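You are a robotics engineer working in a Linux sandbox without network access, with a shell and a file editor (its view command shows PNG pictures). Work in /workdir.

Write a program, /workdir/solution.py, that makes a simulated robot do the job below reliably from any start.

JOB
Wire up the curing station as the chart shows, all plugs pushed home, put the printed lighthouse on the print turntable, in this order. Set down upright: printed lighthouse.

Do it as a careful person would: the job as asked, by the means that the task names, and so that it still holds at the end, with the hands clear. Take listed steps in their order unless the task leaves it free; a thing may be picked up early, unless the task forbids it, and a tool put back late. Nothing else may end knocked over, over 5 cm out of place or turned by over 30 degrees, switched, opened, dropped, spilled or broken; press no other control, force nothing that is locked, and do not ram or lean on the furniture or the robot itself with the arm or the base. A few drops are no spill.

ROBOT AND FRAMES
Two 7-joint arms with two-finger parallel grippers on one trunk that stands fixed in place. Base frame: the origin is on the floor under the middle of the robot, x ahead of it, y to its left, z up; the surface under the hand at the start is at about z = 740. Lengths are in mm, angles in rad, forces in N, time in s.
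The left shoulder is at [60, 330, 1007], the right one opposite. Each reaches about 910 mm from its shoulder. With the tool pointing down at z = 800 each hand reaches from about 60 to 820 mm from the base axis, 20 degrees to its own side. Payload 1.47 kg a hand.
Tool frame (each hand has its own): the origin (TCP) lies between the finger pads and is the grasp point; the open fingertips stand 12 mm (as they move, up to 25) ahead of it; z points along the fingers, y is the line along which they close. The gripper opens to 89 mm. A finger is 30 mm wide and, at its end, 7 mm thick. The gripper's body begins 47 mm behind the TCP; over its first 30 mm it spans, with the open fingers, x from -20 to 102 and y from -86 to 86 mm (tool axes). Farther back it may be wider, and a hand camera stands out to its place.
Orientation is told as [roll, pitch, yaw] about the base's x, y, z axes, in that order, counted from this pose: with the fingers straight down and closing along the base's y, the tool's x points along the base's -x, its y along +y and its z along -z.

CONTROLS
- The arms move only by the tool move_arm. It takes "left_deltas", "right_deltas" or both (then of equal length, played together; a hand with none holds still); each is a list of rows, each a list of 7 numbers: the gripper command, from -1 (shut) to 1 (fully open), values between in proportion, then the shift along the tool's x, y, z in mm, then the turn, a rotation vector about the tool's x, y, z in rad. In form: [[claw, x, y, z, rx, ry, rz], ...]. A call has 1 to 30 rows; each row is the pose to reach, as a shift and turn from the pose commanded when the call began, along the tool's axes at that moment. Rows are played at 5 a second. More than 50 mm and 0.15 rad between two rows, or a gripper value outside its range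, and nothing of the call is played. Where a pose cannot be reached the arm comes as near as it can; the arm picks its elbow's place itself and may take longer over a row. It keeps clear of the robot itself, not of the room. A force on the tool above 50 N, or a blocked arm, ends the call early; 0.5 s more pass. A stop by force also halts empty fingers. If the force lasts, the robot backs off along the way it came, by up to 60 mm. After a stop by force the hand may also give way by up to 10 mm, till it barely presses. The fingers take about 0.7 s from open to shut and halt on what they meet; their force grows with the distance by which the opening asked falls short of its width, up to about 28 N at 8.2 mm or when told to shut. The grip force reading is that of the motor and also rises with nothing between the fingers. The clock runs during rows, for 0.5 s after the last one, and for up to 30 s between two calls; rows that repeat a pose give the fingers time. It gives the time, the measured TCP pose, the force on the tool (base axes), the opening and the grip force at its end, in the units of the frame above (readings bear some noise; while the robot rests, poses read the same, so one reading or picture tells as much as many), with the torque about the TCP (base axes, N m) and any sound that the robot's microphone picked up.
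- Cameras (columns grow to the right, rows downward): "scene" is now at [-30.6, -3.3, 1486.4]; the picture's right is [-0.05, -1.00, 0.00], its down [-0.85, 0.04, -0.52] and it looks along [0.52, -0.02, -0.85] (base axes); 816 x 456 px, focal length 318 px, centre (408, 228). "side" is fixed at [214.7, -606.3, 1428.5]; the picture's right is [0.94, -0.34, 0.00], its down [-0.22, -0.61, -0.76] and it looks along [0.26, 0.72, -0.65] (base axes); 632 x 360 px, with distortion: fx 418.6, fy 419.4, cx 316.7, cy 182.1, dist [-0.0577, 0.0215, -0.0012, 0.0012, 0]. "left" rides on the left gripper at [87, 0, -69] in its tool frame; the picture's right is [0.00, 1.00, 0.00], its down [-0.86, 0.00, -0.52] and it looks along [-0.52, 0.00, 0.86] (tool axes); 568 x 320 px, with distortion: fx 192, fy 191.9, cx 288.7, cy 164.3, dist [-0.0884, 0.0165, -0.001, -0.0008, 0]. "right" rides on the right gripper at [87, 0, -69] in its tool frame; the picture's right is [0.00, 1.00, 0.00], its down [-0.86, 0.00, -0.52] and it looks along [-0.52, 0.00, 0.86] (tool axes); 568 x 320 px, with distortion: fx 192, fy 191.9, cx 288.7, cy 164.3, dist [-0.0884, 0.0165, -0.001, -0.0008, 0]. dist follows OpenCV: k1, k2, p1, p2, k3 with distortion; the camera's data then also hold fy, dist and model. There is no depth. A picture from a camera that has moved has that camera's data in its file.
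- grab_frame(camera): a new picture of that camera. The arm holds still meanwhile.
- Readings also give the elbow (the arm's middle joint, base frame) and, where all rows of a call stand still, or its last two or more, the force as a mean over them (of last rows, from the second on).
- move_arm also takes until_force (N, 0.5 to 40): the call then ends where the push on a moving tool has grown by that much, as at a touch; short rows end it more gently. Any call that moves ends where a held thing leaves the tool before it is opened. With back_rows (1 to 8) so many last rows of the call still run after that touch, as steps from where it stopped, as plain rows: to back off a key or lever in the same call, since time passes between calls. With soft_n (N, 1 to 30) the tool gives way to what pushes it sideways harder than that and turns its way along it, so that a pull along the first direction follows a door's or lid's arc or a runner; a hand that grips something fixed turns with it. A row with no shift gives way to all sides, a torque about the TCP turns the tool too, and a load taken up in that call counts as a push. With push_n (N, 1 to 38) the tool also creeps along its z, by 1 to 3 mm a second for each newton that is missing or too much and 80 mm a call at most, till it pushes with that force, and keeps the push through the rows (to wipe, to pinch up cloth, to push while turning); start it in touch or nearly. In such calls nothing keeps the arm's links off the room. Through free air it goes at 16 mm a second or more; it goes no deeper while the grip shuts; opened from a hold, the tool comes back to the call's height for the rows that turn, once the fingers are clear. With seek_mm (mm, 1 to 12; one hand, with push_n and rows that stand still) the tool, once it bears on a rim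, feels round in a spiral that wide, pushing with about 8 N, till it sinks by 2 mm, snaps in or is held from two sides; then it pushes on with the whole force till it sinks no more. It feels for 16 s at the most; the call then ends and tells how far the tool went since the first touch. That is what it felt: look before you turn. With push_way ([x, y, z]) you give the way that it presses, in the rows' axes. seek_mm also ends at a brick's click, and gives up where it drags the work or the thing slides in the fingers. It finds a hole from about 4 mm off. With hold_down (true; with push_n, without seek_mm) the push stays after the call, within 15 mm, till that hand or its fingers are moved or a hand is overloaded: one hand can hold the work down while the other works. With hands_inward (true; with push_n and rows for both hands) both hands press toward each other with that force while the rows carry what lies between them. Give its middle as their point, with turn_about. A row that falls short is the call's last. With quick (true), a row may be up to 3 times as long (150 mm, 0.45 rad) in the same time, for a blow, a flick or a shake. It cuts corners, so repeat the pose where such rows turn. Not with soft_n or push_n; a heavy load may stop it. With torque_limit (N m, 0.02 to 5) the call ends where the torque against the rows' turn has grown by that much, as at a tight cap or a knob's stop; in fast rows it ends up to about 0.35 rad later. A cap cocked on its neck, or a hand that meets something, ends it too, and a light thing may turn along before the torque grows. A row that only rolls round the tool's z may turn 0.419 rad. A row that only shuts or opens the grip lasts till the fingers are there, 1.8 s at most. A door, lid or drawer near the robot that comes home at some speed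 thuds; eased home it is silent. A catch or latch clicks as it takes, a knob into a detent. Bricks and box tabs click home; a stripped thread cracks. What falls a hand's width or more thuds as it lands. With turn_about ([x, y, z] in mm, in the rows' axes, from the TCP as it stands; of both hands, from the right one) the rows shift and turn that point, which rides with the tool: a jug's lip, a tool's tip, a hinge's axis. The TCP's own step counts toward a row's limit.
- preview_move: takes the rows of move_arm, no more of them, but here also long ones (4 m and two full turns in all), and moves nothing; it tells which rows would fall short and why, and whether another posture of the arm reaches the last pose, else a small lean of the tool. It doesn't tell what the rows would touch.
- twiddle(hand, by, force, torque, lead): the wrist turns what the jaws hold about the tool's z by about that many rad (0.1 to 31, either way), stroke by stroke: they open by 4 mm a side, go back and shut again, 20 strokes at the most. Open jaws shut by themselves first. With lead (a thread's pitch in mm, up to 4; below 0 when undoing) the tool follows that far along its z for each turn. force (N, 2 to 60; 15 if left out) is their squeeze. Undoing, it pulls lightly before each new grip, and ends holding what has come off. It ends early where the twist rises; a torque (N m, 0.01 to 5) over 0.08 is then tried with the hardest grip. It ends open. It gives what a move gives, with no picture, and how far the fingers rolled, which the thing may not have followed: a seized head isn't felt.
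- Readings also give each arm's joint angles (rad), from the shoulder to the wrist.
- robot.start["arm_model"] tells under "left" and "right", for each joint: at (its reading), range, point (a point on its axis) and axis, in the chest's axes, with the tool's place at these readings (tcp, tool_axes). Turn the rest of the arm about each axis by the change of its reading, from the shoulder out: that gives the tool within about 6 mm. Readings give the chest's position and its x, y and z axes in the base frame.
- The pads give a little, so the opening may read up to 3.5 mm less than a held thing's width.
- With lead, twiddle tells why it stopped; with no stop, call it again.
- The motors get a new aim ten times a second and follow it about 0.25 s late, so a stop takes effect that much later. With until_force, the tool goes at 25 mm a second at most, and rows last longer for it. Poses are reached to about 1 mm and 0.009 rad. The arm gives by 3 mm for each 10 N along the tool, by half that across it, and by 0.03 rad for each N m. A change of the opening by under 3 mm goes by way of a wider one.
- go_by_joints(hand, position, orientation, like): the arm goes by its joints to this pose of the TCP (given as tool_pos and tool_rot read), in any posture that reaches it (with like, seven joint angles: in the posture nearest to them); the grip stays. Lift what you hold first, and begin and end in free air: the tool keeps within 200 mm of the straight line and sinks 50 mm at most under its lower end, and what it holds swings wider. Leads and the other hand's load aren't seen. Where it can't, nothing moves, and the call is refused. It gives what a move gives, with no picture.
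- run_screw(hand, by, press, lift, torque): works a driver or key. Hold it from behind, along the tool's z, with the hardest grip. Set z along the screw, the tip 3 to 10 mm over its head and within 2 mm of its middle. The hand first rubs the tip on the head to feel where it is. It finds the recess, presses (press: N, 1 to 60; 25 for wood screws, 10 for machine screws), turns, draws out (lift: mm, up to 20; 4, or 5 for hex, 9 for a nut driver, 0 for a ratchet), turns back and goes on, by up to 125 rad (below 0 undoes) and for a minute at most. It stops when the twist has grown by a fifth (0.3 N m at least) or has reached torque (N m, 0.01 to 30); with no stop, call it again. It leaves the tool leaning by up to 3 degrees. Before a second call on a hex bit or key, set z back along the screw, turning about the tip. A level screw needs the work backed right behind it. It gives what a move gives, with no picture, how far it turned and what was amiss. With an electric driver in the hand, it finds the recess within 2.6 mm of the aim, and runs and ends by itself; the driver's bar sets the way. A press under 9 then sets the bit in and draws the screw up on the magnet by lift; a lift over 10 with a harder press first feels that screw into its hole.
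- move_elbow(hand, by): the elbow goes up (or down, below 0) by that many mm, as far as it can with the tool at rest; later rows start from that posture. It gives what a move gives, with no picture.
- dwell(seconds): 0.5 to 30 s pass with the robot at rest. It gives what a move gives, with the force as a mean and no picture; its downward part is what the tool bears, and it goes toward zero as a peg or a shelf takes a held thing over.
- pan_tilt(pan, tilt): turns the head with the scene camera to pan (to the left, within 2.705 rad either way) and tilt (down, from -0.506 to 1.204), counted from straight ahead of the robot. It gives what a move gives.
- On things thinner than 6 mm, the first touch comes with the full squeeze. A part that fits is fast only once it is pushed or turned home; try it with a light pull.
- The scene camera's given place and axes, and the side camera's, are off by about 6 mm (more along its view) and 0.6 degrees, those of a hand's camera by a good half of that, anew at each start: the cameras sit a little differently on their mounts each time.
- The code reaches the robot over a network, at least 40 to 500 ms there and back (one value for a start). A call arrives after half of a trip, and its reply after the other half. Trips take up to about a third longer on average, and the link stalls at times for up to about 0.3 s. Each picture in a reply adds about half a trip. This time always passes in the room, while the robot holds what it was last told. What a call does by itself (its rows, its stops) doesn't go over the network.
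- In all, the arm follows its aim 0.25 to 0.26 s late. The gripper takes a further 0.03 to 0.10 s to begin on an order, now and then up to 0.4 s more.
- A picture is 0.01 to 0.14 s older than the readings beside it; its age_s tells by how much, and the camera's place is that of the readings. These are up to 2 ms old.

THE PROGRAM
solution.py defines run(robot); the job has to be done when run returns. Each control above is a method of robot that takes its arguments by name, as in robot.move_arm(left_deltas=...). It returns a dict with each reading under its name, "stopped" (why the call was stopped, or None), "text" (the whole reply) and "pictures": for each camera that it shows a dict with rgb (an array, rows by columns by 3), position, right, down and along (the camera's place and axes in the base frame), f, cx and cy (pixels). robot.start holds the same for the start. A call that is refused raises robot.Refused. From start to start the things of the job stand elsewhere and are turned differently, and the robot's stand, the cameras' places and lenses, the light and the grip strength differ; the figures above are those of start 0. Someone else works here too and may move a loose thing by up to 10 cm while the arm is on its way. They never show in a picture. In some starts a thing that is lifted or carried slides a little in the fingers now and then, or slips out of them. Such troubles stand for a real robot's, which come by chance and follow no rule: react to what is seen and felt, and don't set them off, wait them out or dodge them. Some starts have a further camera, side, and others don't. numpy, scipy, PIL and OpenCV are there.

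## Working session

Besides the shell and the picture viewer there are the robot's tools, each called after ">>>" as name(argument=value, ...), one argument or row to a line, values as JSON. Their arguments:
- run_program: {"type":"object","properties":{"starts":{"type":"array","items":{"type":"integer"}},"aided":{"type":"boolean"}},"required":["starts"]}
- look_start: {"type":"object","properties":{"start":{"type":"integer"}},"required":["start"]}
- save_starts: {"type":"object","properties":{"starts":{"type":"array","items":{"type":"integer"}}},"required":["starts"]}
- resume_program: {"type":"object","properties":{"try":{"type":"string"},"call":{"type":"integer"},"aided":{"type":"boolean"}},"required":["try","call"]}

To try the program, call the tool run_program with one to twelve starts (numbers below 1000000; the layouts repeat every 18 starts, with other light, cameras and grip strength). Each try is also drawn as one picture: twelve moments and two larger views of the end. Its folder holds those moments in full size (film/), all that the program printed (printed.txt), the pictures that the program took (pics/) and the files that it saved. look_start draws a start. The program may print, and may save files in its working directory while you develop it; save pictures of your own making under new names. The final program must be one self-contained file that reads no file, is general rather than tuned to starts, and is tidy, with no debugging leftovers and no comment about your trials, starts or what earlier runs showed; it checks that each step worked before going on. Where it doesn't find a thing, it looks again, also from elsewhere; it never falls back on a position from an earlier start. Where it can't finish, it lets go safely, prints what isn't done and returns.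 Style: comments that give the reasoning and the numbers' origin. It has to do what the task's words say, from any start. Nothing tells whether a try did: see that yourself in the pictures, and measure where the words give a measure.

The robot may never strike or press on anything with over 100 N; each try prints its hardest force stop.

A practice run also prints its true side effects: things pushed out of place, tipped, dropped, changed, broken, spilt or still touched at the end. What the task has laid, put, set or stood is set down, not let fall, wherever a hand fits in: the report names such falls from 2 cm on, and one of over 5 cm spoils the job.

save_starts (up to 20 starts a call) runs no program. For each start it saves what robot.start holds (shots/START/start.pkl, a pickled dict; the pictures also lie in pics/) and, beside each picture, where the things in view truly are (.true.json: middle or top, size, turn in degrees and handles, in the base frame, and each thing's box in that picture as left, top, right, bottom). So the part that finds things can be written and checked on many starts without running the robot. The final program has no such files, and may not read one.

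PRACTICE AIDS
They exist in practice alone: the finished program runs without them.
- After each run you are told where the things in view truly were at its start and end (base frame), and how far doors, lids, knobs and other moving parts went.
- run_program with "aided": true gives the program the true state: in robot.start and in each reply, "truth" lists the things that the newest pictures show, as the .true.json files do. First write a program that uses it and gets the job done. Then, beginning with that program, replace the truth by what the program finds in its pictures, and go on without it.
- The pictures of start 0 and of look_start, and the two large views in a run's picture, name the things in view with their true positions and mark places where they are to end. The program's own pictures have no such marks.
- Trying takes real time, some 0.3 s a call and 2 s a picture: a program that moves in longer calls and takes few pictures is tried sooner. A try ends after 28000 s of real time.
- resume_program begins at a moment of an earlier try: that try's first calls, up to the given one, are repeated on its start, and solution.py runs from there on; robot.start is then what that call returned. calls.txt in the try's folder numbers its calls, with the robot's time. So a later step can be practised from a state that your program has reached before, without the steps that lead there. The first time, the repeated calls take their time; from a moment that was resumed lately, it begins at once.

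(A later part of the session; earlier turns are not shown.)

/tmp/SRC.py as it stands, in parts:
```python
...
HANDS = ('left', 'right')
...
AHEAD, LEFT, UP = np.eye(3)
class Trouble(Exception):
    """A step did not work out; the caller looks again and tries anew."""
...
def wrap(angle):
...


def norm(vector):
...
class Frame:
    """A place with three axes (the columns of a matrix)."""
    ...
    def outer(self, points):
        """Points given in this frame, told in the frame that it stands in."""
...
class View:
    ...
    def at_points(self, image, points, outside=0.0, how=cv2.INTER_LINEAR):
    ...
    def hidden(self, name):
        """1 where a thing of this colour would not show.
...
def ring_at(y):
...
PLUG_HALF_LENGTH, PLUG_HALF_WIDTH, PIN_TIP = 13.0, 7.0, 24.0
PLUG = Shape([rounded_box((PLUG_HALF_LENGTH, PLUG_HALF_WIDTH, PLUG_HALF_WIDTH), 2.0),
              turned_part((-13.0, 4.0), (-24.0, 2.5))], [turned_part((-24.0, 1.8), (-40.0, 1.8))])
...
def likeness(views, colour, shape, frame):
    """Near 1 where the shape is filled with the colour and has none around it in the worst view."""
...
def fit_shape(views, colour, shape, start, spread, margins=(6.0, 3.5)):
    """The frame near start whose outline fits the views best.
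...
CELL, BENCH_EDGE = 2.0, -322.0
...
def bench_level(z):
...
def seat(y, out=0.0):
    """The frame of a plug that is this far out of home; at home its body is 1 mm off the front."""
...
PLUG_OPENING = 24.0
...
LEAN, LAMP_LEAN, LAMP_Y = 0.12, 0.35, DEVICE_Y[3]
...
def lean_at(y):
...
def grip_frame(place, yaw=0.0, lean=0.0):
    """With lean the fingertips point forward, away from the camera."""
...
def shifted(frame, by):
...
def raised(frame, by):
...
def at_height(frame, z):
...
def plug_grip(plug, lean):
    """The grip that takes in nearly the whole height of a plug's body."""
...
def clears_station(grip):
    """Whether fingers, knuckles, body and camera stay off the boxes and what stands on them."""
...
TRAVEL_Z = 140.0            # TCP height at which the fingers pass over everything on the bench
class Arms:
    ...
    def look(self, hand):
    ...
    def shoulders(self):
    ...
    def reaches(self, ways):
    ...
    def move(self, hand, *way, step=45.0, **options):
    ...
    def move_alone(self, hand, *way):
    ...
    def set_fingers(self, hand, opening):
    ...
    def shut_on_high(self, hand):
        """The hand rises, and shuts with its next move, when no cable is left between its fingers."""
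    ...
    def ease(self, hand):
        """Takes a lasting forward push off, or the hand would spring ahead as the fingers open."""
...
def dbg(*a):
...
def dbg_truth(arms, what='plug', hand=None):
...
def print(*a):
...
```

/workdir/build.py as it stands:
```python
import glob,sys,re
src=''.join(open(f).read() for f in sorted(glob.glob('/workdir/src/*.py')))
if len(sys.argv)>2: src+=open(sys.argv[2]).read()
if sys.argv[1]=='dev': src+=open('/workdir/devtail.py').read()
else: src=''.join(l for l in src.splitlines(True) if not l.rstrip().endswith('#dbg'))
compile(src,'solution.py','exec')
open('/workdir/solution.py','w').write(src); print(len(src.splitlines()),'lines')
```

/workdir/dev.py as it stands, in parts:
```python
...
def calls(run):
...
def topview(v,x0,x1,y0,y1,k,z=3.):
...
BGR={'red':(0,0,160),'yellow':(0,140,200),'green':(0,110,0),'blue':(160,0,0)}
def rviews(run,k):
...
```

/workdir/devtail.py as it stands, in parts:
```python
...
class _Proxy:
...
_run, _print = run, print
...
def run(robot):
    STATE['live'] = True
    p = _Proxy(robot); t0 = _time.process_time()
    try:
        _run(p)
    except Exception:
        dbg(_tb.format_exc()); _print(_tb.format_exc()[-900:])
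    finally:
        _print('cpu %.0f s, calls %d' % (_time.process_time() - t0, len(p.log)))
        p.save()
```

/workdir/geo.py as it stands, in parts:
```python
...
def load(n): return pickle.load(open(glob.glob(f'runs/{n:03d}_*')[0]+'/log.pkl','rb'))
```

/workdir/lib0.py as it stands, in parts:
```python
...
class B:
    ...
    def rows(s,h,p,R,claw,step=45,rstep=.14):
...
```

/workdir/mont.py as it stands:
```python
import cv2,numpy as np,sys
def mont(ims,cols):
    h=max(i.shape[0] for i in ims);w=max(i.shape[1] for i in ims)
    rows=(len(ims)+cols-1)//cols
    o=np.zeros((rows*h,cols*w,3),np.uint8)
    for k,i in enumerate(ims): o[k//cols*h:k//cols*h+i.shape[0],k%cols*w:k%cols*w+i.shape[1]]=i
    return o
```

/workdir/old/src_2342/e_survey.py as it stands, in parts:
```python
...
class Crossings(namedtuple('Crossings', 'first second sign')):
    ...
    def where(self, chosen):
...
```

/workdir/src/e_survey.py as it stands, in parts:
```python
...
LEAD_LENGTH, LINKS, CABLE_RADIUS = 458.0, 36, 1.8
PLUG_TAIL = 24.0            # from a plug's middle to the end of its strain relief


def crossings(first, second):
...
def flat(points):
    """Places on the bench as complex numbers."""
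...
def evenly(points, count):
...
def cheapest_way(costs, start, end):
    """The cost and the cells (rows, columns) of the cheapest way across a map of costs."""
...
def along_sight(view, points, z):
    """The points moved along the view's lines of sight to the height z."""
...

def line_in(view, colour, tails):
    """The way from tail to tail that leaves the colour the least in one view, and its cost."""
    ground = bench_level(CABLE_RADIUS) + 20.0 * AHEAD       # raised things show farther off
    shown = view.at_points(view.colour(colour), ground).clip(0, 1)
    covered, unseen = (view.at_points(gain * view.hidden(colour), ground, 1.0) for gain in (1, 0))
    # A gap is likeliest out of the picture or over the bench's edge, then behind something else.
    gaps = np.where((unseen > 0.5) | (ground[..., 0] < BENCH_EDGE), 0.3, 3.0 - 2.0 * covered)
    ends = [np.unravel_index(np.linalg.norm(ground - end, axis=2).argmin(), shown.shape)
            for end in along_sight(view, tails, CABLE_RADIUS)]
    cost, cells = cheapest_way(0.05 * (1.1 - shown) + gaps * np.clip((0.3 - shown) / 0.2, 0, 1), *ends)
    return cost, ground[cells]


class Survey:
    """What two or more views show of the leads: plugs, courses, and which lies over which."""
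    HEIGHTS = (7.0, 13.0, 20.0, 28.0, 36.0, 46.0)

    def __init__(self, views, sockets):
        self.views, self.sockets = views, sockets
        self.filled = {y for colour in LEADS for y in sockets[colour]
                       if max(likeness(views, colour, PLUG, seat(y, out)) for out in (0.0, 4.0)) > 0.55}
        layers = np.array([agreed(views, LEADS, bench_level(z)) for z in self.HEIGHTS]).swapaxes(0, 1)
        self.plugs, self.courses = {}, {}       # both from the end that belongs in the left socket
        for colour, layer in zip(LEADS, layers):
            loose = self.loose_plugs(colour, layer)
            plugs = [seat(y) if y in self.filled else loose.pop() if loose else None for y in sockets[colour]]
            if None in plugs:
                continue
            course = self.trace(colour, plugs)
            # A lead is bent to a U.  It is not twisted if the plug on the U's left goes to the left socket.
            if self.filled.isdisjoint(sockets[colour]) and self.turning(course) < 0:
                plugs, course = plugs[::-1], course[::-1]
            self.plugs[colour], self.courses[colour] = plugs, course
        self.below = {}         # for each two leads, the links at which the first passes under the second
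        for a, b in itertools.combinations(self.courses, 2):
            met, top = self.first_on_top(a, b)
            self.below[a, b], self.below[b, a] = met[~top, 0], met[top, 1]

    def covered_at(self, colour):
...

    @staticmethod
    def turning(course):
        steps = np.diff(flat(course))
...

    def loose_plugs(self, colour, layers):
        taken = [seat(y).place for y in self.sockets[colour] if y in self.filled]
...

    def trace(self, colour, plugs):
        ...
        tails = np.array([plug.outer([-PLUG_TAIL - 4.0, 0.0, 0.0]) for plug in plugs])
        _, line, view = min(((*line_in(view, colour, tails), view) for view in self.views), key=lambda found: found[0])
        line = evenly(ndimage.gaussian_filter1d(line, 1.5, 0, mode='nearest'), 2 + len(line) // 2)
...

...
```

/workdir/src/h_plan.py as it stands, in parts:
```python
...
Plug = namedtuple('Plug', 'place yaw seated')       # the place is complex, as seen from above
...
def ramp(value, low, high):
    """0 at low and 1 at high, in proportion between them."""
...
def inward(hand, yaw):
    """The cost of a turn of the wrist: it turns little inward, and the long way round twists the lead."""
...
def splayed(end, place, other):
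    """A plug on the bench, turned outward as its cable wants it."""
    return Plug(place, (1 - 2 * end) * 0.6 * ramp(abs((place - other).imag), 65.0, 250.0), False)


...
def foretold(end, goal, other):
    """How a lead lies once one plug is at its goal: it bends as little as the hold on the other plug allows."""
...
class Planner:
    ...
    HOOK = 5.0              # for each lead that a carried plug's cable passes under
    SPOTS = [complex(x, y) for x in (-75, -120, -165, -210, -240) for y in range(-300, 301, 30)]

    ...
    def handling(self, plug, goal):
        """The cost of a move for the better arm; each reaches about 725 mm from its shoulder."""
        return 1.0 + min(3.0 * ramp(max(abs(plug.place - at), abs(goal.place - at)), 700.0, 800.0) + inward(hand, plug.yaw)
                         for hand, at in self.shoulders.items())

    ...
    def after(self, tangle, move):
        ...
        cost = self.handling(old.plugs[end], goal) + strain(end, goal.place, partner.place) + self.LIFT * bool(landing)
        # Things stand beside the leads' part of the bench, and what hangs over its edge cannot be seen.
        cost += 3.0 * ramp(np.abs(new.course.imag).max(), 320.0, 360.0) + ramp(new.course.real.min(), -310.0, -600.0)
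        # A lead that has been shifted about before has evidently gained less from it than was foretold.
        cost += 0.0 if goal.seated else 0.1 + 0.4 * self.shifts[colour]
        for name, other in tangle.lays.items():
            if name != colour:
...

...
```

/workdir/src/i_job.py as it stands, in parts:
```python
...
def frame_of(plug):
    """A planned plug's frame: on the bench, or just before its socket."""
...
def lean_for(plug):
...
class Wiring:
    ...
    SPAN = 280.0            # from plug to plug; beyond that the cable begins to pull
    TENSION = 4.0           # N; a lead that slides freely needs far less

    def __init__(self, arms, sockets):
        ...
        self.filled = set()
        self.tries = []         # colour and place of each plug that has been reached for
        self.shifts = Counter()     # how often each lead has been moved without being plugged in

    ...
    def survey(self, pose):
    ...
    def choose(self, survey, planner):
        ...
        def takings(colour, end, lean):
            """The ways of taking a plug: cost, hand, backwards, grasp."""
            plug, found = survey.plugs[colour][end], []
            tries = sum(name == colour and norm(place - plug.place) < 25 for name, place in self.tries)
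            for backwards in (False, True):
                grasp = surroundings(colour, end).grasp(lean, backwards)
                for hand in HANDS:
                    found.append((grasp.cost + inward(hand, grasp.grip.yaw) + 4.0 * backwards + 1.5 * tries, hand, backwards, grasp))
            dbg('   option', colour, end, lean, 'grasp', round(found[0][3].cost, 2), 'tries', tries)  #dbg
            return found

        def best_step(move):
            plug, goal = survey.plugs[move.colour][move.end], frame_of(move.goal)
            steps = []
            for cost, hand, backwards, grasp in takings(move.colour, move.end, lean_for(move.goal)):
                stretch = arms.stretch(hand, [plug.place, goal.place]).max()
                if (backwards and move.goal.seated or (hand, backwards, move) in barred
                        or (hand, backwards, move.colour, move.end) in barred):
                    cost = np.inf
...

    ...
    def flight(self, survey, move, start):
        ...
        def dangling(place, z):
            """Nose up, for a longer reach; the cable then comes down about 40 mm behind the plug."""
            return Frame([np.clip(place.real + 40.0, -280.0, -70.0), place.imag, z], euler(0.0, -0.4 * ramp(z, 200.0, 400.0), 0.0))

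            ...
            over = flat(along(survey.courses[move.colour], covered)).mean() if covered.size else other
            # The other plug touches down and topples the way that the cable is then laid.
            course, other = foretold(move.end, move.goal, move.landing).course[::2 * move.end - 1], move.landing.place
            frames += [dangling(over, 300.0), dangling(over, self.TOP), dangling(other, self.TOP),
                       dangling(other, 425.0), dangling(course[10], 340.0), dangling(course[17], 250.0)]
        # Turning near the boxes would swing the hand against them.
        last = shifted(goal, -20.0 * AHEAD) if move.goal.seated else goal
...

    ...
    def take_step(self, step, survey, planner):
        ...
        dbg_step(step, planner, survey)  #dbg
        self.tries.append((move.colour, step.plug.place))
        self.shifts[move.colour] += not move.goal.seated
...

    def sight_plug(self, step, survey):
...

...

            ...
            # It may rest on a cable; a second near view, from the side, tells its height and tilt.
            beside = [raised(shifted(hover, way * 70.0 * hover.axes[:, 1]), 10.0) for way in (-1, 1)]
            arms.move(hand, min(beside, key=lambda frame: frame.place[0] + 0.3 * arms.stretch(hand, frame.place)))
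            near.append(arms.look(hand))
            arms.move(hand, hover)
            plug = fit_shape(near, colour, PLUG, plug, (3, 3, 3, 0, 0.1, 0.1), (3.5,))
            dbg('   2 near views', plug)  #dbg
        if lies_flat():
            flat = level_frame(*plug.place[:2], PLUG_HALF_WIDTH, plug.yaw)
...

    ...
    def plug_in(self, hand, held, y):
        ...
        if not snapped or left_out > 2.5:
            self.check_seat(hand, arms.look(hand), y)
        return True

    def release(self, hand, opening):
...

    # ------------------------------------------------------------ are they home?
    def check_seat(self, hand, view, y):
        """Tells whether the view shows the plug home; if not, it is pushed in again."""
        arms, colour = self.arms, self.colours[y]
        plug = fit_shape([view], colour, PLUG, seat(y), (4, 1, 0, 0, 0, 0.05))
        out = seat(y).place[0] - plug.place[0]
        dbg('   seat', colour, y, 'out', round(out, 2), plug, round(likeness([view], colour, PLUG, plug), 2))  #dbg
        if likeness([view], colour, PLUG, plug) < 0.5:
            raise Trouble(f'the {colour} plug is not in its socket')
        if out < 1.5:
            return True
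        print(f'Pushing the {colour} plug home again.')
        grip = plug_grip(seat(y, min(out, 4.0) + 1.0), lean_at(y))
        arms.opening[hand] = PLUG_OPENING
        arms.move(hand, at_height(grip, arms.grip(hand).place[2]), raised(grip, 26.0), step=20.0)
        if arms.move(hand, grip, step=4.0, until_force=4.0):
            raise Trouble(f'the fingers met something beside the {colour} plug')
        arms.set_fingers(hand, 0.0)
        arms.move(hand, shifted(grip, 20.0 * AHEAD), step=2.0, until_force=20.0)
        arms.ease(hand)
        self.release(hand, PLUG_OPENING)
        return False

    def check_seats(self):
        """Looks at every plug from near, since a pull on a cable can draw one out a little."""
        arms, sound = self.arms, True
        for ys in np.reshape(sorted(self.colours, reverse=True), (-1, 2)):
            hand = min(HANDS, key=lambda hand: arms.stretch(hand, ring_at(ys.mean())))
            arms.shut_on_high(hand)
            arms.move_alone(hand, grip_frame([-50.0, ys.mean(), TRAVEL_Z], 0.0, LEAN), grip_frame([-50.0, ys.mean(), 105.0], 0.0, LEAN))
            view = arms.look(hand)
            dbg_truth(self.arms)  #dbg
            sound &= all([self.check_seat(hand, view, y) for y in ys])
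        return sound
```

```bash
cd /workdir && python3 - <<'E'
p='/workdir/src/e_survey.py'; s=open(p).read()
a=s.index("def line_in("); b=s.index("class Survey:")
s=s[:a]+'''def turns(course):
    """The angles between the links of a course."""
    steps = np.diff(flat(course))
    return np.angle(steps[1:] / steps[:-1])


def distance_to(cells, shape):
    free = np.ones(shape, bool)
    free[cells] = False
    return CELL * ndimage.distance_transform_edt(free)


def with_loop(way, costs, shown, ground):
    """A way that is far too short for a cable has cut off a loop, which is put back in here."""
    def spare(line):
        return CABLE_LENGTH - np.abs(np.diff(flat(evenly(line, 30)))).sum()

    apart = distance_to(way, costs.shape)
    left_out = apart * shown * (apart < spare(ground[way]) / 2)
    if spare(ground[way]) < 70.0 or left_out.max() < 20.0:
        return ground[way]
    apex = np.unravel_index(left_out.argmax(), costs.shape)
    first, last = np.transpose(way)[[0, -1]]
    _, out = cheapest_way(costs, tuple(first), apex)
    used = (distance_to(out, costs.shape) < 5.0) & (apart > 10.0) & (distance_to(apex, costs.shape) > 10.0)
    cells = tuple(np.hstack([out, cheapest_way(costs + 3.0 * used, apex, tuple(last))[1]]))
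    # The loop may run either way round; the cable takes the smoother one.
    line, loop = ground[cells], np.nonzero(apart[cells] > 3.0)[0]
    other = np.concatenate([line[:loop[0]], line[loop[0]:loop[-1]][::-1], line[loop[-1]:]])
    line = min(line, other, key=lambda line: np.sum(turns(evenly(line, 30)) ** 2))
    return min(ground[way], line, key=lambda line: abs(spare(line)))


def line_in(view, colour, plugs, tails):
    """The way from tail to tail that leaves the colour the least in one view, and its cost."""
    ground = bench_level(CABLE_RADIUS) + 20.0 * AHEAD       # raised things show farther off
    shown = view.at_points(view.colour(colour), ground).clip(0, 1)
    covered, unseen = (view.at_points(gain * view.hidden(colour), ground, 1.0) for gain in (1, 0))
    # A gap is likeliest out of the picture or over the bench's edge, then behind something else.
    gaps = np.where((unseen > 0.5) | (ground[..., 0] < BENCH_EDGE), 0.3, 3.0 - 2.0 * covered)
    ends = [np.unravel_index(np.linalg.norm(ground - end, axis=2).argmin(), shown.shape)
            for end in along_sight(view, tails, CABLE_RADIUS)]
    costs = 0.05 * (1.1 - shown) + gaps * np.clip((0.3 - shown) / 0.2, 0, 1)
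    cost, way = cheapest_way(costs, *ends)
    cable = (shown > 0.35) & (covered < 0.5) & (ground[..., 0] > BENCH_EDGE + 10.0)
    for plug in plugs:
        cable &= np.linalg.norm(ground - along_sight(view, plug.place, CABLE_RADIUS), axis=2) > PLUG_TAIL + 8.0
    return cost, with_loop(way, costs, cable, ground)


'''+s[b:]
s=s.replace("line_in(view, colour, tails), view)","line_in(view, colour, plugs, tails), view)")
s=s.replace("PLUG_TAIL = 24.0            # from a plug's middle to the end of its strain relief\n","PLUG_TAIL = 24.0            # from a plug's middle to the end of its strain relief\nCABLE_LENGTH = LEAD_LENGTH - 2 * (PLUG_HALF_LENGTH + PLUG_TAIL)\n")
a=s.index("    @staticmethod\n    def turning"); b=s.index("    def loose_plugs")
s=s[:a]+s[b:]
s=s.replace("self.turning(course) < 0","turns(course).sum() < 0")
open(p,'w').write(s)

p='/workdir/src/h_plan.py'; s=open(p).read()
s=s.replace('''    """A plug on the bench, turned outward as its cable wants it."""
    return Plug(place, (1 - 2 * end) * 0.6 * ramp(abs((place - other).imag), 65.0, 250.0), False)
''','''    """A plug on the bench as its cable wants it: square to the line to the other plug, and turned outward."""
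    way = 1 - 2 * end
    return Plug(place, np.angle(-1j * way * (place - other)) + way * 0.6 * ramp(abs(place - other), 65.0, 250.0), False)
''')
s=s.replace("""800.0) + inward(hand, plug.yaw)
                         for hand, at in self.shoulders.items())""","""800.0)
                         + max(inward(hand, plug.yaw), inward(hand, goal.yaw)) for hand, at in self.shoulders.items())""")
s=s.replace("""        # Things stand beside the leads' part of the bench, and what hangs over its edge cannot be seen.
        cost += 3.0 * ramp(np.abs(new.course.imag).max(), 320.0, 360.0) + ramp(new.course.real.min(), -310.0, -600.0)
""","""        # Things stand beside the leads' part of the bench, and what hangs over its edge cannot be seen.
        cost += 3.0 * ramp(np.abs(new.course.imag).max(), 310.0, 360.0) + ramp(new.course.real.min(), -310.0, -550.0)
        # Let down far behind the other plug, a cable may topple the wrong way and form a loop.
        cost += 2.0 * ramp((partner.place - goal.place).real, 70.0, 220.0)
""")
s=s.replace("-210, -240)","-205, -235)")
open(p,'w').write(s)

p='/workdir/src/i_job.py'; s=open(p).read()
s=s.replace("""            course, other = foretold(move.end, move.goal, move.landing).course[::2 * move.end - 1], move.landing.place
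            frames += [dangling(over, 300.0), dangling(over, self.TOP), dangling(other, self.TOP),
                       dangling(other, 425.0), dangling(course[10], 340.0), dangling(course[17], 250.0)]
""","""            course = foretold(move.end, move.goal, move.landing).course[::2 * move.end - 1]
            other, pin = course[1], course[1] + 1.4 * (course[0] - course[2])
            frames += [dangling(over, 300.0), dangling(over, self.TOP), dangling(pin, self.TOP),
                       dangling(pin, 425.0), dangling(course[8], 340.0), dangling(course[15], 250.0)]
""")
s=s.replace("-280.0, -70.0), place.imag","-280.0, -55.0), place.imag")
s=s.replace("# The other plug touches down and topples the way","# The other plug touches down 35 mm ahead and topples the way")
s=s.replace("""        self.tries = []         # colour and place of each plug that has been reached for
""","""        self.tries = []         # the steps that have been begun
""")
s=s.replace("""            tries = sum(name == colour and norm(place - plug.place) < 25 for name, place in self.tries)
""","""            # A plug that still lies where it was reached for is better taken in another way, or later.
            failed = [(old.hand, old.backwards) for old in self.tries
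                      if old.move.colour == colour and norm(old.plug.place - plug.place) < 25.0]
""")
s=s.replace("""                    found.append((grasp.cost + inward(hand, grasp.grip.yaw) + 4.0 * backwards + 1.5 * tries, hand, backwards, grasp))
""","""                    cost = grasp.cost + inward(hand, grasp.grip.yaw) + 4.0 * backwards
                    found.append((cost + len(failed) + 2.0 * failed.count((hand, backwards)), hand, backwards, grasp))
""").replace("'tries', tries)","'tries', failed)")
s=s.replace("self.tries.append((move.colour, step.plug.place))","self.tries.append(step)")
s=s.replace("""            steps = []
            for cost, hand, backwards, grasp in takings(move.colour, move.end, lean_for(move.goal)):
                stretch = arms.stretch(hand, [plug.place, goal.place]).max()
""","""            steps = []
            for cost, hand, backwards, grasp in takings(move.colour, move.end, lean_for(move.goal)):
                stretch = arms.stretch(hand, [plug.place, goal.place]).max()
                cost += inward(hand, wrap(move.goal.yaw + np.pi * backwards))
""")
s=s.replace("plug, goal = survey.plugs[move.colour][move.end], frame_of(move.goal)\n            steps","plug, goal = survey.plugs[move.colour][move.end], frame_of(move.goal)\n            steps")
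s=s.replace("""            beside = [raised(shifted(hover, way * 70.0 * hover.axes[:, 1]), 10.0) for way in (-1, 1)]
            arms.move(hand, min(beside, key=lambda frame: frame.place[0] + 0.3 * arms.stretch(hand, frame.place)))
            near.append(arms.look(hand))
            arms.move(hand, hover)
            plug = fit_shape(near, colour, PLUG, plug, (3, 3, 3, 0, 0.1, 0.1), (3.5,))
            dbg('   2 near views', plug)  #dbg
""","""            sides = [raised(shifted(hover, way * 70.0 * hover.axes[:, 1]), 10.0) for way in (-1, 1)]
            for side in sorted(sides, key=lambda frame: frame.place[0] + 0.3 * arms.stretch(hand, frame.place)):
                if clears_station(side) and arms.reaches({hand: [side]}):
                    arms.move(hand, side)
                    near.append(arms.look(hand))
                    arms.move(hand, hover)
                    plug = fit_shape(near, colour, PLUG, plug, (3, 3, 3, 0, 0.1, 0.1), (3.5,))
                    dbg('   2 near views', plug)  #dbg
                    break
""")
# seats
a=s.index("    # ------------------------------------------------------------ are they home?")
s=s[:a]+'''    # ------------------------------------------------------------ are they home?
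    def view_of_socket(self, y):
        arms = self.arms
        hand = min(HANDS, key=lambda hand: arms.stretch(hand, ring_at(y)))
        arms.shut_on_high(hand)
        arms.move_alone(hand, *(grip_frame([-50.0, y, z], 0.0, LEAN) for z in (TRAVEL_Z, 105.0)))
        return hand, arms.look(hand)

    def standing_out(self, view, y):
        """How far the view shows a plug out of home; seen at a slant that reads up to 1 mm too much."""
        colour = self.colours[y]
        plug = fit_shape([view], colour, PLUG, seat(y), (4, 1, 0, 0, 0, 0.05))
        dbg('   seat', colour, y, 'out', round(seat(y).place[0] - plug.place[0], 2), plug, round(likeness([view], colour, PLUG, plug), 2))  #dbg
        if likeness([view], colour, PLUG, plug) < 0.5:
            raise Trouble(f'the {colour} plug is not in its socket')
        return seat(y).place[0] - plug.place[0]

    def push_home(self, y):
        """Pushes a plug in until it shows no gap; tells whether it had to be touched."""
        arms, colour = self.arms, self.colours[y]
        for pushes in itertools.count():
            hand, view = self.view_of_socket(y)
            out = self.standing_out(view, y)
            dbg_truth(self.arms, colour)  #dbg
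            if out < self.HOME + 0.4 * pushes:      # what a firm push does not take away is no gap
                return pushes > 0
            if pushes == 3:
                raise Trouble(f'the {colour} plug does not go home')
            print(f'Pushing the {colour} plug home again.')
            grip = plug_grip(seat(y, min(out, 4.0) + 1.0), lean_at(y))
            arms.opening[hand] = PLUG_OPENING
            arms.move(hand, at_height(grip, arms.grip(hand).place[2]), raised(grip, 26.0), step=20.0)
            if arms.move(hand, grip, step=4.0, until_force=4.0):
                raise Trouble(f'the fingers met something beside the {colour} plug')
            arms.set_fingers(hand, 0.0)
            arms.move(hand, shifted(grip, 20.0 * AHEAD), step=2.0, until_force=20.0)
            arms.ease(hand)
            self.release(hand, PLUG_OPENING)

    def check_seats(self):
        """Looks at every plug from near, since a pull on a cable can draw one out a little; True if none was."""
        doubtful = []
        for ys in np.reshape(sorted(self.colours, reverse=True), (-1, 2)):
            _, view = self.view_of_socket(ys.mean())
            dbg_truth(self.arms)  #dbg
            doubtful += [y for y in ys if self.standing_out(view, y) > self.HOME]
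        return not any([self.push_home(y) for y in doubtful])


'''
s=s.replace("""            self.check_seat(hand, arms.look(hand), y)
""","""            self.push_home(y)
""")
s=s.replace("""    TENSION = 4.0 ""","""    HOME = 1.3              # a plug that shows a wider gap is pushed again
    TENSION = 4.0 """)
open(p,'w').write(s)
E
cat > rs.py <<'E'
from dev import *
# re-survey: python3 rs.py RUN k k ...
run=sys.argv[1]; out=[]; k=1.6; box=(-350,0,-340,420)
px=lambda z:np.round(np.stack([(box[3]-np.imag(z))/k,(box[1]-np.real(z))/k],-1)).astype(np.int32)
for n in map(int,sys.argv[2:]):
    V,S=rviews(run,n); t=time.time(); s=Survey(V,S['sockets']); print(n,'%.1fs'%(time.time()-t),{c:int(np.abs(np.diff(flat(P))).sum()) for c,P in s.courses.items()},{a[0]+b[0]:m.round() for (a,b),m in s.below.items() if m.size})
    ims=[topview(v,*box,k,2.) for v in V]; h=int(box[3]/k); im=np.concatenate([ims[0][:,:h],ims[1][:,h:]],1); im=(im*.7+70).astype(np.uint8)
    for c,P in s.courses.items():
        cv2.polylines(im,[px(flat(P))],False,BGR[c],1,cv2.LINE_AA); cv2.putText(im,'L',tuple(px(flat(P[0]))),0,.5,(0,0,0),1)
    out.append(im)
cv2.imwrite('v/s.png',mont(out,3))
E
python3 rs.py 015_start11 2 4 7
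```

```text
2 4.6s {'red': 457, 'yellow': 452, 'green': 323, 'blue': 455} {'rg': array([19.]), 'gr': array([12., 10.])}
4 3.9s {'red': 455, 'yellow': 453, 'green': 456, 'blue': 299} {'gr': array([14., 25., 26.,  6.])}
7 2.8s {'red': 452, 'yellow': 451, 'green': 452, 'blue': 450} {'rb': array([12., 16., 22.])}
```

View /workdir/v/s.png

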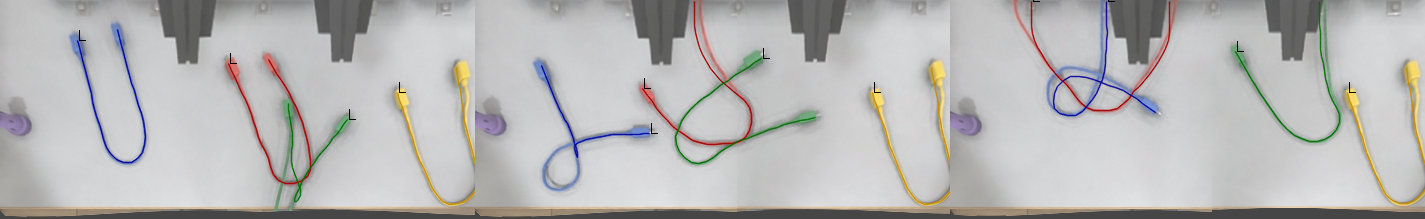

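```bash
cd /workdir && python3 - <<'E'
import dev
from dev import *
V,S=rviews('015_start11',4)
plugs=[Frame(*p) for p in S['plugs']['blue']]
tails = np.array([plug.outer([-PLUG_TAIL - 4.0, 0.0, 0.0]) for plug in plugs])
old=dev.with_loop; ims=[]
def wl(way,costs,shown,ground):
    r=old(way,costs,shown,ground); im=cv2.cvtColor((255-np.clip(costs,0,3)*60).astype(np.uint8),8); im[shown]=(255,200,100)
    for p in r: im[int(round((p[0]-ground[0,0,0])/2)),int(round((p[1]-ground[0,0,1])/2))]=(0,0,255)
    ims.append(cv2.resize(im[::-1,::-1][:,:200],None,fx=2,fy=2,interpolation=0)); return r
dev.with_loop=wl
for v in V: print(line_in(v,'blue',plugs,tails)[0])
cv2.imwrite('v/s.png',np.hstack(ims))
E
```

```text
2.7934318532608446
2.6033942635357383
```

View /workdir/v/s.png

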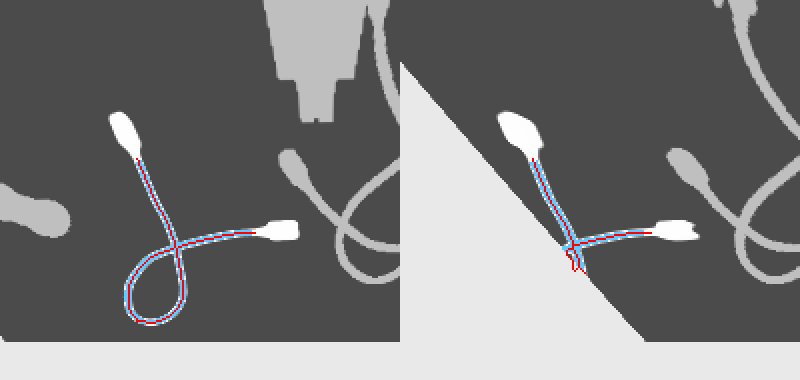

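```bash
cd /workdir && python3 - <<'E'
p='/workdir/src/e_survey.py'; s=open(p).read()
s=s.replace('''    def spare(line):
        return CABLE_LENGTH - np.abs(np.diff(flat(evenly(line, 30)))).sum()

''','')
s=s.replace('''def with_loop(''','''def spare(line):
    """How much of a cable a line from tail to tail leaves unexplained."""
    return CABLE_LENGTH - np.abs(np.diff(flat(evenly(line, 30)))).sum()


def with_loop(''')
s=s.replace("    return cost, with_loop(way, costs, cable, ground)\n","    line = with_loop(way, costs, cable, ground)\n    return cost + 0.05 * max(spare(line) - 40.0, 0.0), line\n")
open(p,'w').write(s)

p='/workdir/devtail.py'; s=open(p).read()
s=s.replace("p = _Proxy(robot); t0 = _time.process_time()","p = _Proxy(robot); t0 = _time.process_time(); w0 = _time.time()")
s=s.replace("_print('cpu %.0f s, calls %d' % (_time.process_time() - t0, len(p.log)))","_print('cpu %.0f s, wall %s +%.0f' % (_time.process_time() - t0, _time.strftime('%M:%S', _time.gmtime(w0)), _time.time() - w0))")
open(p,'w').write(s)
E
python3 rs.py 015_start11 4 && python3 build.py dev
```

```text
4 4.1s {'red': 455, 'yellow': 453, 'green': 456, 'blue': 459} {'gr': array([14., 25., 26.,  6.])}
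1810 lines
```

>>> run_program(
  starts=[2,3,4,5,6,8],
  aided=true,
)

```text
start 2: the program ran to its end; ended at 642 s after 268 calls; force stops 0; side effects: none; picture: runs/016_start2/film.png
truly, at the start (base frame, mm): red lead middle [469.0, 67.0, 743.0]; red plug middle [580.0, 115.0, 747.0], turned -83.0 degrees; red plug middle [588.0, 49.0, 747.0], turned -83.0 degrees; green lead middle [463.0, -260.0, 743.0]; green plug middle [569.0, -202.0, 747.0], turned -72.0 degrees; green plug middle [583.0, -266.0, 747.0], turned -78.0 degrees; blue lead middle [395.0, 233.0, 743.0]; blue plug middle [511.0, 200.0, 747.0], turned -122.0 degrees; blue plug middle [476.0, 144.0, 747.0], turned -122.0 degrees; yellow lead middle [509.0, -167.0, 743.0]; yellow plug middle [604.0, -94.0, 747.0], turned -67.0 degrees; yellow plug middle [629.0, -154.0, 747.0], turned -67.0 degrees; printed lighthouse middle [571.0, 322.0, 770.0], turned 19.0 degrees; print turntable top [726.0, -205.0, 816.0], turned -90.0 degrees; short mould wall middle [469.0, -495.0, 773.0], turned -90.0 degrees; short mould wall middle [515.0, -495.0, 773.0], turned -90.0 degrees
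truly, at the end (base frame, mm): red lead middle [567.0, 143.0, 757.0]; red plug middle [669.0, 255.0, 776.0], turned -90.0 degrees; red plug middle [669.0, 34.0, 776.0], turned -90.0 degrees; green lead middle [563.0, -106.0, 757.0]; green plug middle [669.0, -12.0, 776.0], turned -90.0 degrees; green plug middle [669.0, -205.0, 776.0], turned -90.0 degrees; blue lead middle [562.0, 41.0, 758.0]; blue plug middle [669.0, 135.0, 776.0], turned -90.0 degrees; blue plug middle [669.0, -58.0, 776.0], turned -90.0 degrees; yellow lead middle [567.0, -216.0, 757.0]; yellow plug middle [669.0, -104.0, 776.0], turned -90.0 degrees; yellow plug middle [669.0, -325.0, 776.0], turned -90.0 degrees; printed lighthouse middle [726.0, -204.0, 846.0], turned -29.0 degrees; print turntable top [726.0, -205.0, 816.0], turned -90.0 degrees; enamel pot middle [428.0, 430.0, 761.0], turned -90.0 degrees; enamel pot middle [423.0, 510.0, 761.0], turned -90.0 degrees
Trying anew: the lighthouse is no longer where it was.
Done.
cpu 94 s, wall 35:54 +1223

start 3: the program ran to its end; ended at 920 s after 385 calls; force stops 0; side effects: none; picture: runs/016_start3/film.png
truly, at the start (base frame, mm): red lead middle [245.0, -39.0, 743.0]; red plug middle [366.0, -46.0, 747.0], turned -109.0 degrees; red plug middle [344.0, -108.0, 747.0], turned -109.0 degrees; green lead middle [288.0, -253.0, 743.0]; green plug middle [397.0, -203.0, 747.0], turned -81.0 degrees; green plug middle [407.0, -268.0, 747.0], turned -81.0 degrees; blue lead middle [345.0, 127.0, 743.0]; blue plug middle [449.0, 190.0, 747.0], turned -74.0 degrees; blue plug middle [466.0, 127.0, 747.0], turned -74.0 degrees; yellow lead middle [347.0, -96.0, 743.0]; yellow plug middle [460.0, -55.0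, 747.0], turned -86.0 degrees; yellow plug middle [465.0, -121.0, 747.0], turned -86.0 degrees; printed lighthouse middle [368.0, 257.0, 770.0], turned 126.0 degrees; print turntable top [576.0, -205.0, 816.0], turned -90.0 degrees; long mould wall middle [411.0, -495.0, 773.0], turned -90.0 degrees; long mould wall middle [457.0, -495.0, 773.0], turned -90.0 degrees
truly, at the end (base frame, mm): red lead middle [417.0, 143.0, 757.0]; red plug middle [519.0, 255.0, 776.0], turned -90.0 degrees; red plug middle [519.0, 34.0, 776.0], turned -90.0 degrees; green lead middle [413.0, -105.0, 757.0]; green plug middle [519.0, -12.0, 776.0], turned -90.0 degrees; green plug middle [519.0, -205.0, 776.0], turned -90.0 degrees; blue lead middle [412.0, 37.0, 755.0]; blue plug middle [518.0, 135.0, 776.0], turned -90.0 degrees; blue plug middle [519.0, -58.0, 775.0], turned -90.0 degrees; yellow lead middle [418.0, -216.0, 755.0]; yellow plug middle [519.0, -104.0, 776.0], turned -90.0 degrees; yellow plug middle [519.0, -325.0, 776.0], turned -91.0 degrees; printed lighthouse middle [576.0, -205.0, 846.0], turned 75.0 degrees; print turntable top [576.0, -205.0, 816.0], turned -90.0 degrees; short mould wall middle [319.0, -495.0, 773.0], turned -90.0 degrees; short mould wall middle [365.0, -495.0, 773.0], turned -90.0 degrees
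Pushing the yellow plug home again.
Pushing the yellow plug home again.
Pushing the red plug home again.
Pushing the yellow plug home again.
Pushing the yellow plug home again.
Pushing the yellow plug home again.
Done.
cpu 114 s, wall 36:32 +2160

start 4: the program ran to its end; ended at 806 s after 321 calls; force stops 0; side effects: none; picture: runs/016_start4/film.png
truly, at the start (base frame, mm): red lead middle [311.0, 103.0, 743.0]; red plug middle [430.0, 80.0, 747.0], turned -117.0 degrees; red plug middle [400.0, 21.0, 747.0], turned -117.0 degrees; green lead middle [346.0, -203.0, 743.0]; green plug middle [449.0, -141.0, 747.0], turned -75.0 degrees; green plug middle [466.0, -205.0, 747.0], turned -75.0 degrees; blue lead middle [388.0, 303.0, 743.0]; blue plug middle [503.0, 267.0, 747.0], turned -123.0 degrees; blue plug middle [467.0, 212.0, 747.0], turned -123.0 degrees; yellow lead middle [348.0, 6.0, 743.0]; yellow plug middle [469.0, -21.0, 747.0], turned -126.0 degrees; yellow plug middle [430.0, -74.0, 747.0], turned -126.0 degrees; printed lighthouse middle [380.0, 169.0, 770.0], turned -149.0 degrees; print turntable top [576.0, -155.0, 816.0], turned -90.0 degrees; long mould wall middle [457.0, -445.0, 773.0], turned -90.0 degrees; long mould wall middle [411.0, -445.0, 773.0], turned -90.0 degrees
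truly, at the end (base frame, mm): red lead middle [417.0, 193.0, 757.0]; red plug middle [519.0, 305.0, 776.0], turned -90.0 degrees; red plug middle [519.0, 84.0, 776.0], turned -90.0 degrees; green lead middle [413.0, -57.0, 757.0]; green plug middle [519.0, 38.0, 776.0], turned -90.0 degrees; green plug middle [519.0, -155.0, 776.0], turned -90.0 degrees; blue lead middle [413.0, 86.0, 757.0]; blue plug middle [519.0, 185.0, 776.0], turned -90.0 degrees; blue plug middle [519.0, -8.0, 776.0], turned -90.0 degrees; yellow lead middle [418.0, -170.0, 758.0]; yellow plug middle [519.0, -54.0, 776.0], turned -90.0 degrees; yellow plug middle [519.0, -275.0, 776.0], turned -90.0 degrees; printed lighthouse middle [577.0, -153.0, 846.0], turned 155.0 degrees; print turntable top [576.0, -155.0, 816.0], turned -90.0 degrees; short mould wall middle [319.0, -445.0, 773.0], turned -90.0 degrees; short mould wall middle [365.0, -445.0, 773.0], turned -90.0 degrees
Pushing the green plug home again.
Trying anew: the lighthouse is no longer where it was.
Done.
cpu 106 s, wall 35:53 +1931

start 5: the program ran to its end; ended at 749 s after 280 calls; force stops 0; side effects: none; picture: runs/016_start5/film.png
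truly, at the start (base frame, mm): red lead middle [329.0, 71.0, 744.0]; red plug middle [448.0, 81.0, 747.0], turned -100.0 degrees; red plug middle [438.0, 16.0, 747.0], turned -102.0 degrees; green lead middle [325.0, -259.0, 743.0]; green plug middle [426.0, -193.0, 747.0], turned -73.0 degrees; green plug middle [445.0, -256.0, 747.0], turned -73.0 degrees; blue lead middle [418.0, 84.0, 743.0]; blue plug middle [539.0, 91.0, 747.0], turned -103.0 degrees; blue plug middle [523.0, 26.0, 747.0], turned -103.0 degrees; yellow lead middle [344.0, -65.0, 743.0]; yellow plug middle [464.0, -69.0, 747.0], turned -108.0 degrees; yellow plug middle [444.0, -132.0, 747.0], turned -108.0 degrees; printed lighthouse middle [521.0, 274.0, 770.0], turned 170.0 degrees; print turntable top [626.0, -205.0, 816.0], turned -90.0 degrees; enamel pot middle [328.0, 430.0, 761.0], turned -90.0 degrees; red tape gun middle [512.0, 449.0, 769.0], turned 10.0 degrees
truly, at the end (base frame, mm): red lead middle [466.0, 146.0, 760.0]; red plug middle [569.0, 255.0, 776.0], turned -90.0 degrees; red plug middle [569.0, 34.0, 776.0], turned -39.0 degrees; green lead middle [463.0, -106.0, 757.0]; green plug middle [569.0, -12.0, 776.0], turned -90.0 degrees; green plug middle [569.0, -205.0, 776.0], turned -90.0 degrees; blue lead middle [463.0, 37.0, 757.0]; blue plug middle [569.0, 135.0, 776.0], turned -90.0 degrees; blue plug middle [569.0, -58.0, 776.0], turned -90.0 degrees; yellow lead middle [467.0, -213.0, 758.0]; yellow plug middle [569.0, -104.0, 776.0], turned -90.0 degrees; yellow plug middle [569.0, -325.0, 776.0], turned -90.0 degrees; printed lighthouse middle [625.0, -204.0, 846.0], turned 124.0 degrees; print turntable top [626.0, -205.0, 816.0], turned -90.0 degrees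; enamel pot middle [328.0, 430.0, 761.0], turned -90.0 degrees; short mould wall middle [369.0, -495.0, 773.0], turned -90.0 degrees
Pushing the red plug home again.
Done.
cpu 98 s, wall 35:53 +1663

start 6: the program ran to its end; ended at 974 s after 472 calls; force stops 0; side effects: none; picture: runs/016_start6/film.png
truly, at the start (base frame, mm): red lead middle [464.0, 31.0, 748.0]; red plug middle [584.0, 8.0, 747.0], turned -120.0 degrees; red plug middle [550.0, -49.0, 747.0], turned -120.0 degrees; green lead middle [381.0, -331.0, 743.0]; green plug middle [488.0, -274.0, 747.0], turned -78.0 degrees; green plug middle [502.0, -339.0, 747.0], turned -78.0 degrees; blue lead middle [365.0, 49.0, 743.0]; blue plug middle [483.0, 76.0, 747.0], turned -93.0 degrees; blue plug middle [479.0, 10.0, 747.0], turned -93.0 degrees; yellow lead middle [411.0, -106.0, 743.0]; yellow plug middle [531.0, -97.0, 747.0], turned -101.0 degrees; yellow plug middle [518.0, -161.0, 747.0], turned -101.0 degrees; printed lighthouse middle [462.0, 244.0, 770.0], turned -30.0 degrees; print turntable top [676.0, -255.0, 816.0], turned -90.0 degrees
truly, at the end (base frame, mm): red lead middle [516.0, 91.0, 758.0]; red plug middle [619.0, 205.0, 776.0], turned -90.0 degrees; red plug middle [619.0, -16.0, 776.0], turned -90.0 degrees; green lead middle [513.0, -160.0, 757.0]; green plug middle [619.0, -62.0, 776.0], turned -90.0 degrees; green plug middle [619.0, -255.0, 776.0], turned -90.0 degrees; blue lead middle [513.0, -13.0, 757.0]; blue plug middle [619.0, 85.0, 776.0], turned -90.0 degrees; blue plug middle [619.0, -108.0, 776.0], turned -90.0 degrees; yellow lead middle [517.0, -263.0, 757.0]; yellow plug middle [619.0, -154.0, 776.0], turned -90.0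 degrees; yellow plug middle [619.0, -375.0, 776.0], turned -90.0 degrees; printed lighthouse middle [417.0, 305.0, 770.0], turned -29.0 degrees; print turntable top [676.0, -255.0, 816.0], turned -90.0 degrees; long mould wall middle [557.0, -545.0, 773.0], turned -90.0 degrees; tie bar middle [643.0, -525.0, 746.0], turned -4.0 degrees
Pushing the red plug home again.
Pushing the red plug home again.
Pushing the red plug home again.
Pushing the red plug home again.
Pushing the red plug home again.
Trying anew: an arm fell short of its goal.
Trying anew: an arm fell short of its goal.
Trying anew: an arm fell short of its goal.
Trying anew: an arm fell short of its goal.
Trying anew: an arm fell short of its goal.
Trying anew: an arm fell short of its goal.
Trying anew: an arm fell short of its goal.
Trying anew: an arm fell short of its goal.
Trying anew: an arm fell short of its goal.
Trying anew: an arm fell short of its goal.
Trying anew: an arm fell short of its goal.
Giving up: the wiring does not come right.
cpu 131 s, wall 35:53 +1802

start 8: the program ran to its end; ended at 1099 s after 539 calls; force stops 0; side effects: none; picture: runs/016_start8/film.png
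truly, at the start (base frame, mm): red lead middle [322.0, 57.0, 743.0]; red plug middle [437.0, 20.0, 747.0], turned -123.0 degrees; red plug middle [401.0, -35.0, 747.0], turned -123.0 degrees; green lead middle [326.0, -337.0, 743.0]; green plug middle [413.0, -254.0, 747.0], turned -62.0 degrees; green plug middle [444.0, -312.0, 747.0], turned -62.0 degrees; blue lead middle [274.0, 123.0, 744.0]; blue plug middle [389.0, 162.0, 747.0], turned -88.0 degrees; blue plug middle [392.0, 96.0, 747.0], turned -87.0 degrees; yellow lead middle [309.0, -131.0, 743.0]; yellow plug middle [429.0, -119.0, 747.0], turned -100.0 degrees; yellow plug middle [418.0, -184.0, 747.0], turned -100.0 degrees; printed lighthouse middle [298.0, 253.0, 770.0], turned 28.0 degrees; print turntable top [576.0, -255.0, 816.0], turned -90.0 degrees; long mould wall middle [411.0, -545.0, 773.0], turned -90.0 degrees; short mould wall middle [365.0, -545.0, 773.0], turned -90.0 degrees
truly, at the end (base frame, mm): red lead middle [417.0, 96.0, 757.0]; red plug middle [519.0, 205.0, 776.0], turned -90.0 degrees; red plug middle [519.0, -16.0, 776.0], turned -90.0 degrees; green lead middle [413.0, -158.0, 757.0]; green plug middle [519.0, -62.0, 776.0], turned -90.0 degrees; green plug middle [519.0, -255.0, 776.0], turned -90.0 degrees; blue lead middle [413.0, -13.0, 758.0]; blue plug middle [518.0, 85.0, 777.0], turned -90.0 degrees; blue plug middle [519.0, -108.0, 776.0], turned -90.0 degrees; yellow lead middle [417.0, -263.0, 758.0]; yellow plug middle [519.0, -154.0, 776.0], turned -90.0 degrees; yellow plug middle [519.0, -375.0, 776.0], turned -90.0 degrees; printed lighthouse middle [576.0, -253.0, 846.0], turned 28.0 degrees; print turntable top [576.0, -255.0, 816.0], turned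 -90.0 degrees; enamel pot middle [278.0, 380.0, 761.0], turned -90.0 degrees; enamel pot middle [273.0, 460.0, 761.0], turned -90.0 degrees
Pushing the red plug home again.
Pushing the red plug home again.
Pushing the red plug home again.
Pushing the red plug home again.
Pushing the green plug home again.
Pushing the red plug home again.
Pushing the red plug home again.
Pushing the red plug home again.
Pushing the red plug home again.
Pushing the red plug home again.
Pushing the red plug home again.
Pushing the red plug home again.
Pushing the red plug home again.
Pushing the red plug home again.
Pushing the red plug home again.
Pushing the red plug home again.
Pushing the red plug home again.
Done.
cpu 116 s, wall 36:27 +2207
```

```bash
cd /workdir && cat > seats.py <<'E'
import sys,re,glob
for d in sorted(glob.glob('runs/'+sys.argv[1])):
    L=open(d+'/dbg.txt').read().splitlines(); rows=[]
    for i,l in enumerate(L):
        m=re.match(r'   seat (\w+) (\S+) out (\S+)',l)
        if m and float(m.group(3))>1.2:
            y=float(m.group(2)); t='?'
            for j in (i+1,i-1,i-2):
                if 'TRUE' in L[j]:
                    for q in re.findall(m.group(1)[0]+r'\((\S+) (\S+) (\S+) y\S+ r(\S+)\)',L[j]):
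                        if abs(float(q[1])-y)<8: t='%s/r%s'%(q[0],q[3])
                    if t!='?': break
            rows.append('%s%d:%s(%s)'%(m.group(1)[0],y,m.group(3),t))
        elif 'Pushing' in l: rows.append('P')
    print(d[5:],*rows[:26])
E
python3 seats.py '016*'; grep -m2 -B4 'fell short' runs/016_start6/dbg.txt | cut -c1-420
```

```text
016_start2
016_start3 y-290:2.64(-15.1/r-3) P y-290:2.04(-15.1/r-2) P y-290:1.76(-15.1/r-1) r290:1.34(-15.9/r0) y-69:1.69(-16.0/r-3) g-170:1.46(-15.0/r-1) y-290:1.54(-15.1/r-1) r290:1.4(-15.9/r0) P y-69:2.01(-16.0/r-3) P y-69:1.97(-15.0/r-2) P y-69:1.75(-15.0/r-1) y-290:1.47(-15.1/r-1) P
016_start4 g23:1.62(-16.7/r0) g23:2.65(-16.7/r0) P
016_start5 r69:1.74(-16.2/r0) r69:2.09(-16.2/r0) P
016_start6 r290:1.31(-14.6/r0) r290:2.13(-14.6/r0) P r290:2.56(-14.6/r-1) P r290:2.1(-14.6/r-1) r290:1.87(-14.6/r-1) g-170:1.32(-14.6/r-1) r290:2.45(-14.6/r-1) P r290:3.03(-14.6/r-1) P r290:2.91(-14.6/r-1) P r290:2.48(-14.6/r-1) g-170:1.27(-14.6/r-1) r290:1.99(-14.6/r-1) r290:2.22(-14.6/r-1) r290:1.89(-14.6/r-1) r290:2.01(-14.6/r-1) r290:1.71(-14.6/r-1) r290:2.08(-14.6/r-1) r290:1.96(-14.6/r-1) r290:1.44(-14.6/r-1) r290:1.62(-14.6/r-1) r290:1.75(-14.6/r-1)
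016_start8 r290:1.53(-13.9/r0) g-170:1.42(-14.6/r0) y-290:1.26(-14.8/r0) r290:1.9(-13.9/r0) P r290:1.94(-13.9/r0) P r290:1.88(-13.9/r0) r290:1.7(-13.9/r0) g-170:1.38(-14.6/r0) r290:1.95(-13.9/r0) P r290:2.27(-13.9/r0) P r290:1.95(-13.9/r0) g-170:1.45(-14.6/r0) P g-170:1.21(-14.6/r0) r290:1.36(-13.9/r0) g-170:1.38(-14.6/r0) y-290:1.27(-14.8/r0) r290:2.07(-13.9/r0) P r290:2.04(-13.9/r0) P r290:2.03(-13.9/r0)
   seat blue -23.0 out -0.05 (-13.9 -22.7 35.8 y-0 r0) 0.94
   seat yellow -69.0 out 0.58 (-14.6 -68.9 35.8 y-0 r0) 0.94
     #341 t801 r to (-49.0 -45.8 140.0 y0 r7) -> (-48.8 -45.6 141.4 y0 r7) F [0.1, -0.9, -0.1] gap 0.0   
     #342 t803 r to (-50.0 -230.0 105.0 y0 r7) -> (-51.0 -215.2 139.5 y-1 r7) F [0.3, 0.5, 0.1] gap 0.0   {'right hand out of reach, approached as far as the arm can': 'row 5 (row 5: joint 3, 7 at its end (1 is at the shoulder); short by 14.0 mm and 0.017 rad)'}
>> Trying anew: an arm fell short of its goal.
--
   seat blue -23.0 out 0.02 (-14.0 -22.9 35.8 y-0 r0) 0.95
   seat yellow -69.0 out 0.52 (-14.5 -69.1 35.8 y0 r0) 0.94
     #354 t818 r to (-50.6 -44.5 140.0 y-0 r7) -> (-49.8 -46.3 141.0 y-0 r7) F [0.3, -0.4, -0.4] gap 0.0   
     #355 t820 r to (-50.0 -230.0 105.0 y0 r7) -> (-49.8 -213.9 141.2 y-1 r7) F [0.5, 1.1, 0.5] gap 0.0   {'right hand out of reach, approached as far as the arm can': 'row 5 (row 5: joint 3, 7 at its end (1 is at the shoulder); short by 14.0 mm and 0.017 rad)'}
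>> Trying anew: an arm fell short of its goal.
```

```bash
cd /workdir && python3 - <<'E'
from dev import *
import re
d,C=calls('016_start6'); A=pickle.load(open(d+'/surveys.pkl','rb'))
am=C[0][2]['arm_model']
for h in HANDS: print(h,[np.round(j['range'],2).tolist() for j in (am[h]['joints'] if 'joints' in am[h] else am[h])])
print([k for k in C[5][2] if 'joint' in k])
for S in A[:14]:
    r=[c[2] for c in C[:S['call']] if c[0]=='move_arm'][-1]
    print(S['call'],*[np.round(r[[k for k in r if 'joint' in k and h in k][0]],1) for h in HANDS],S.get('move',''))
for run,c,y in (('016_start4','g',23),('016_start5','r',69),('015_start0','b',170),('016_start3','y',-69),('016_start3','y',-290)):
    L=open(f'runs/{run}/dbg.txt').read().splitlines(); out=[]
    for i,l in enumerate(L):
        if l.startswith('STEP'): out.append(l.split()[2][:3])
        if l.startswith('SURVEY'):
            out+=['[%s r%s]'%(q[0],q[3]) for q in re.findall(c+r'\((\S+) (\S+) (\S+) y\S+ r(\S+)\)',L[i+1]) if abs(float(q[1])-y)<8 and float(q[2])>30]
    print(run,c,y,*out)
E
```

```text
Traceback (most recent call last):
  File "<stdin>", line 5, in <module>
TypeError: string indices must be integers, not 'str'
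```

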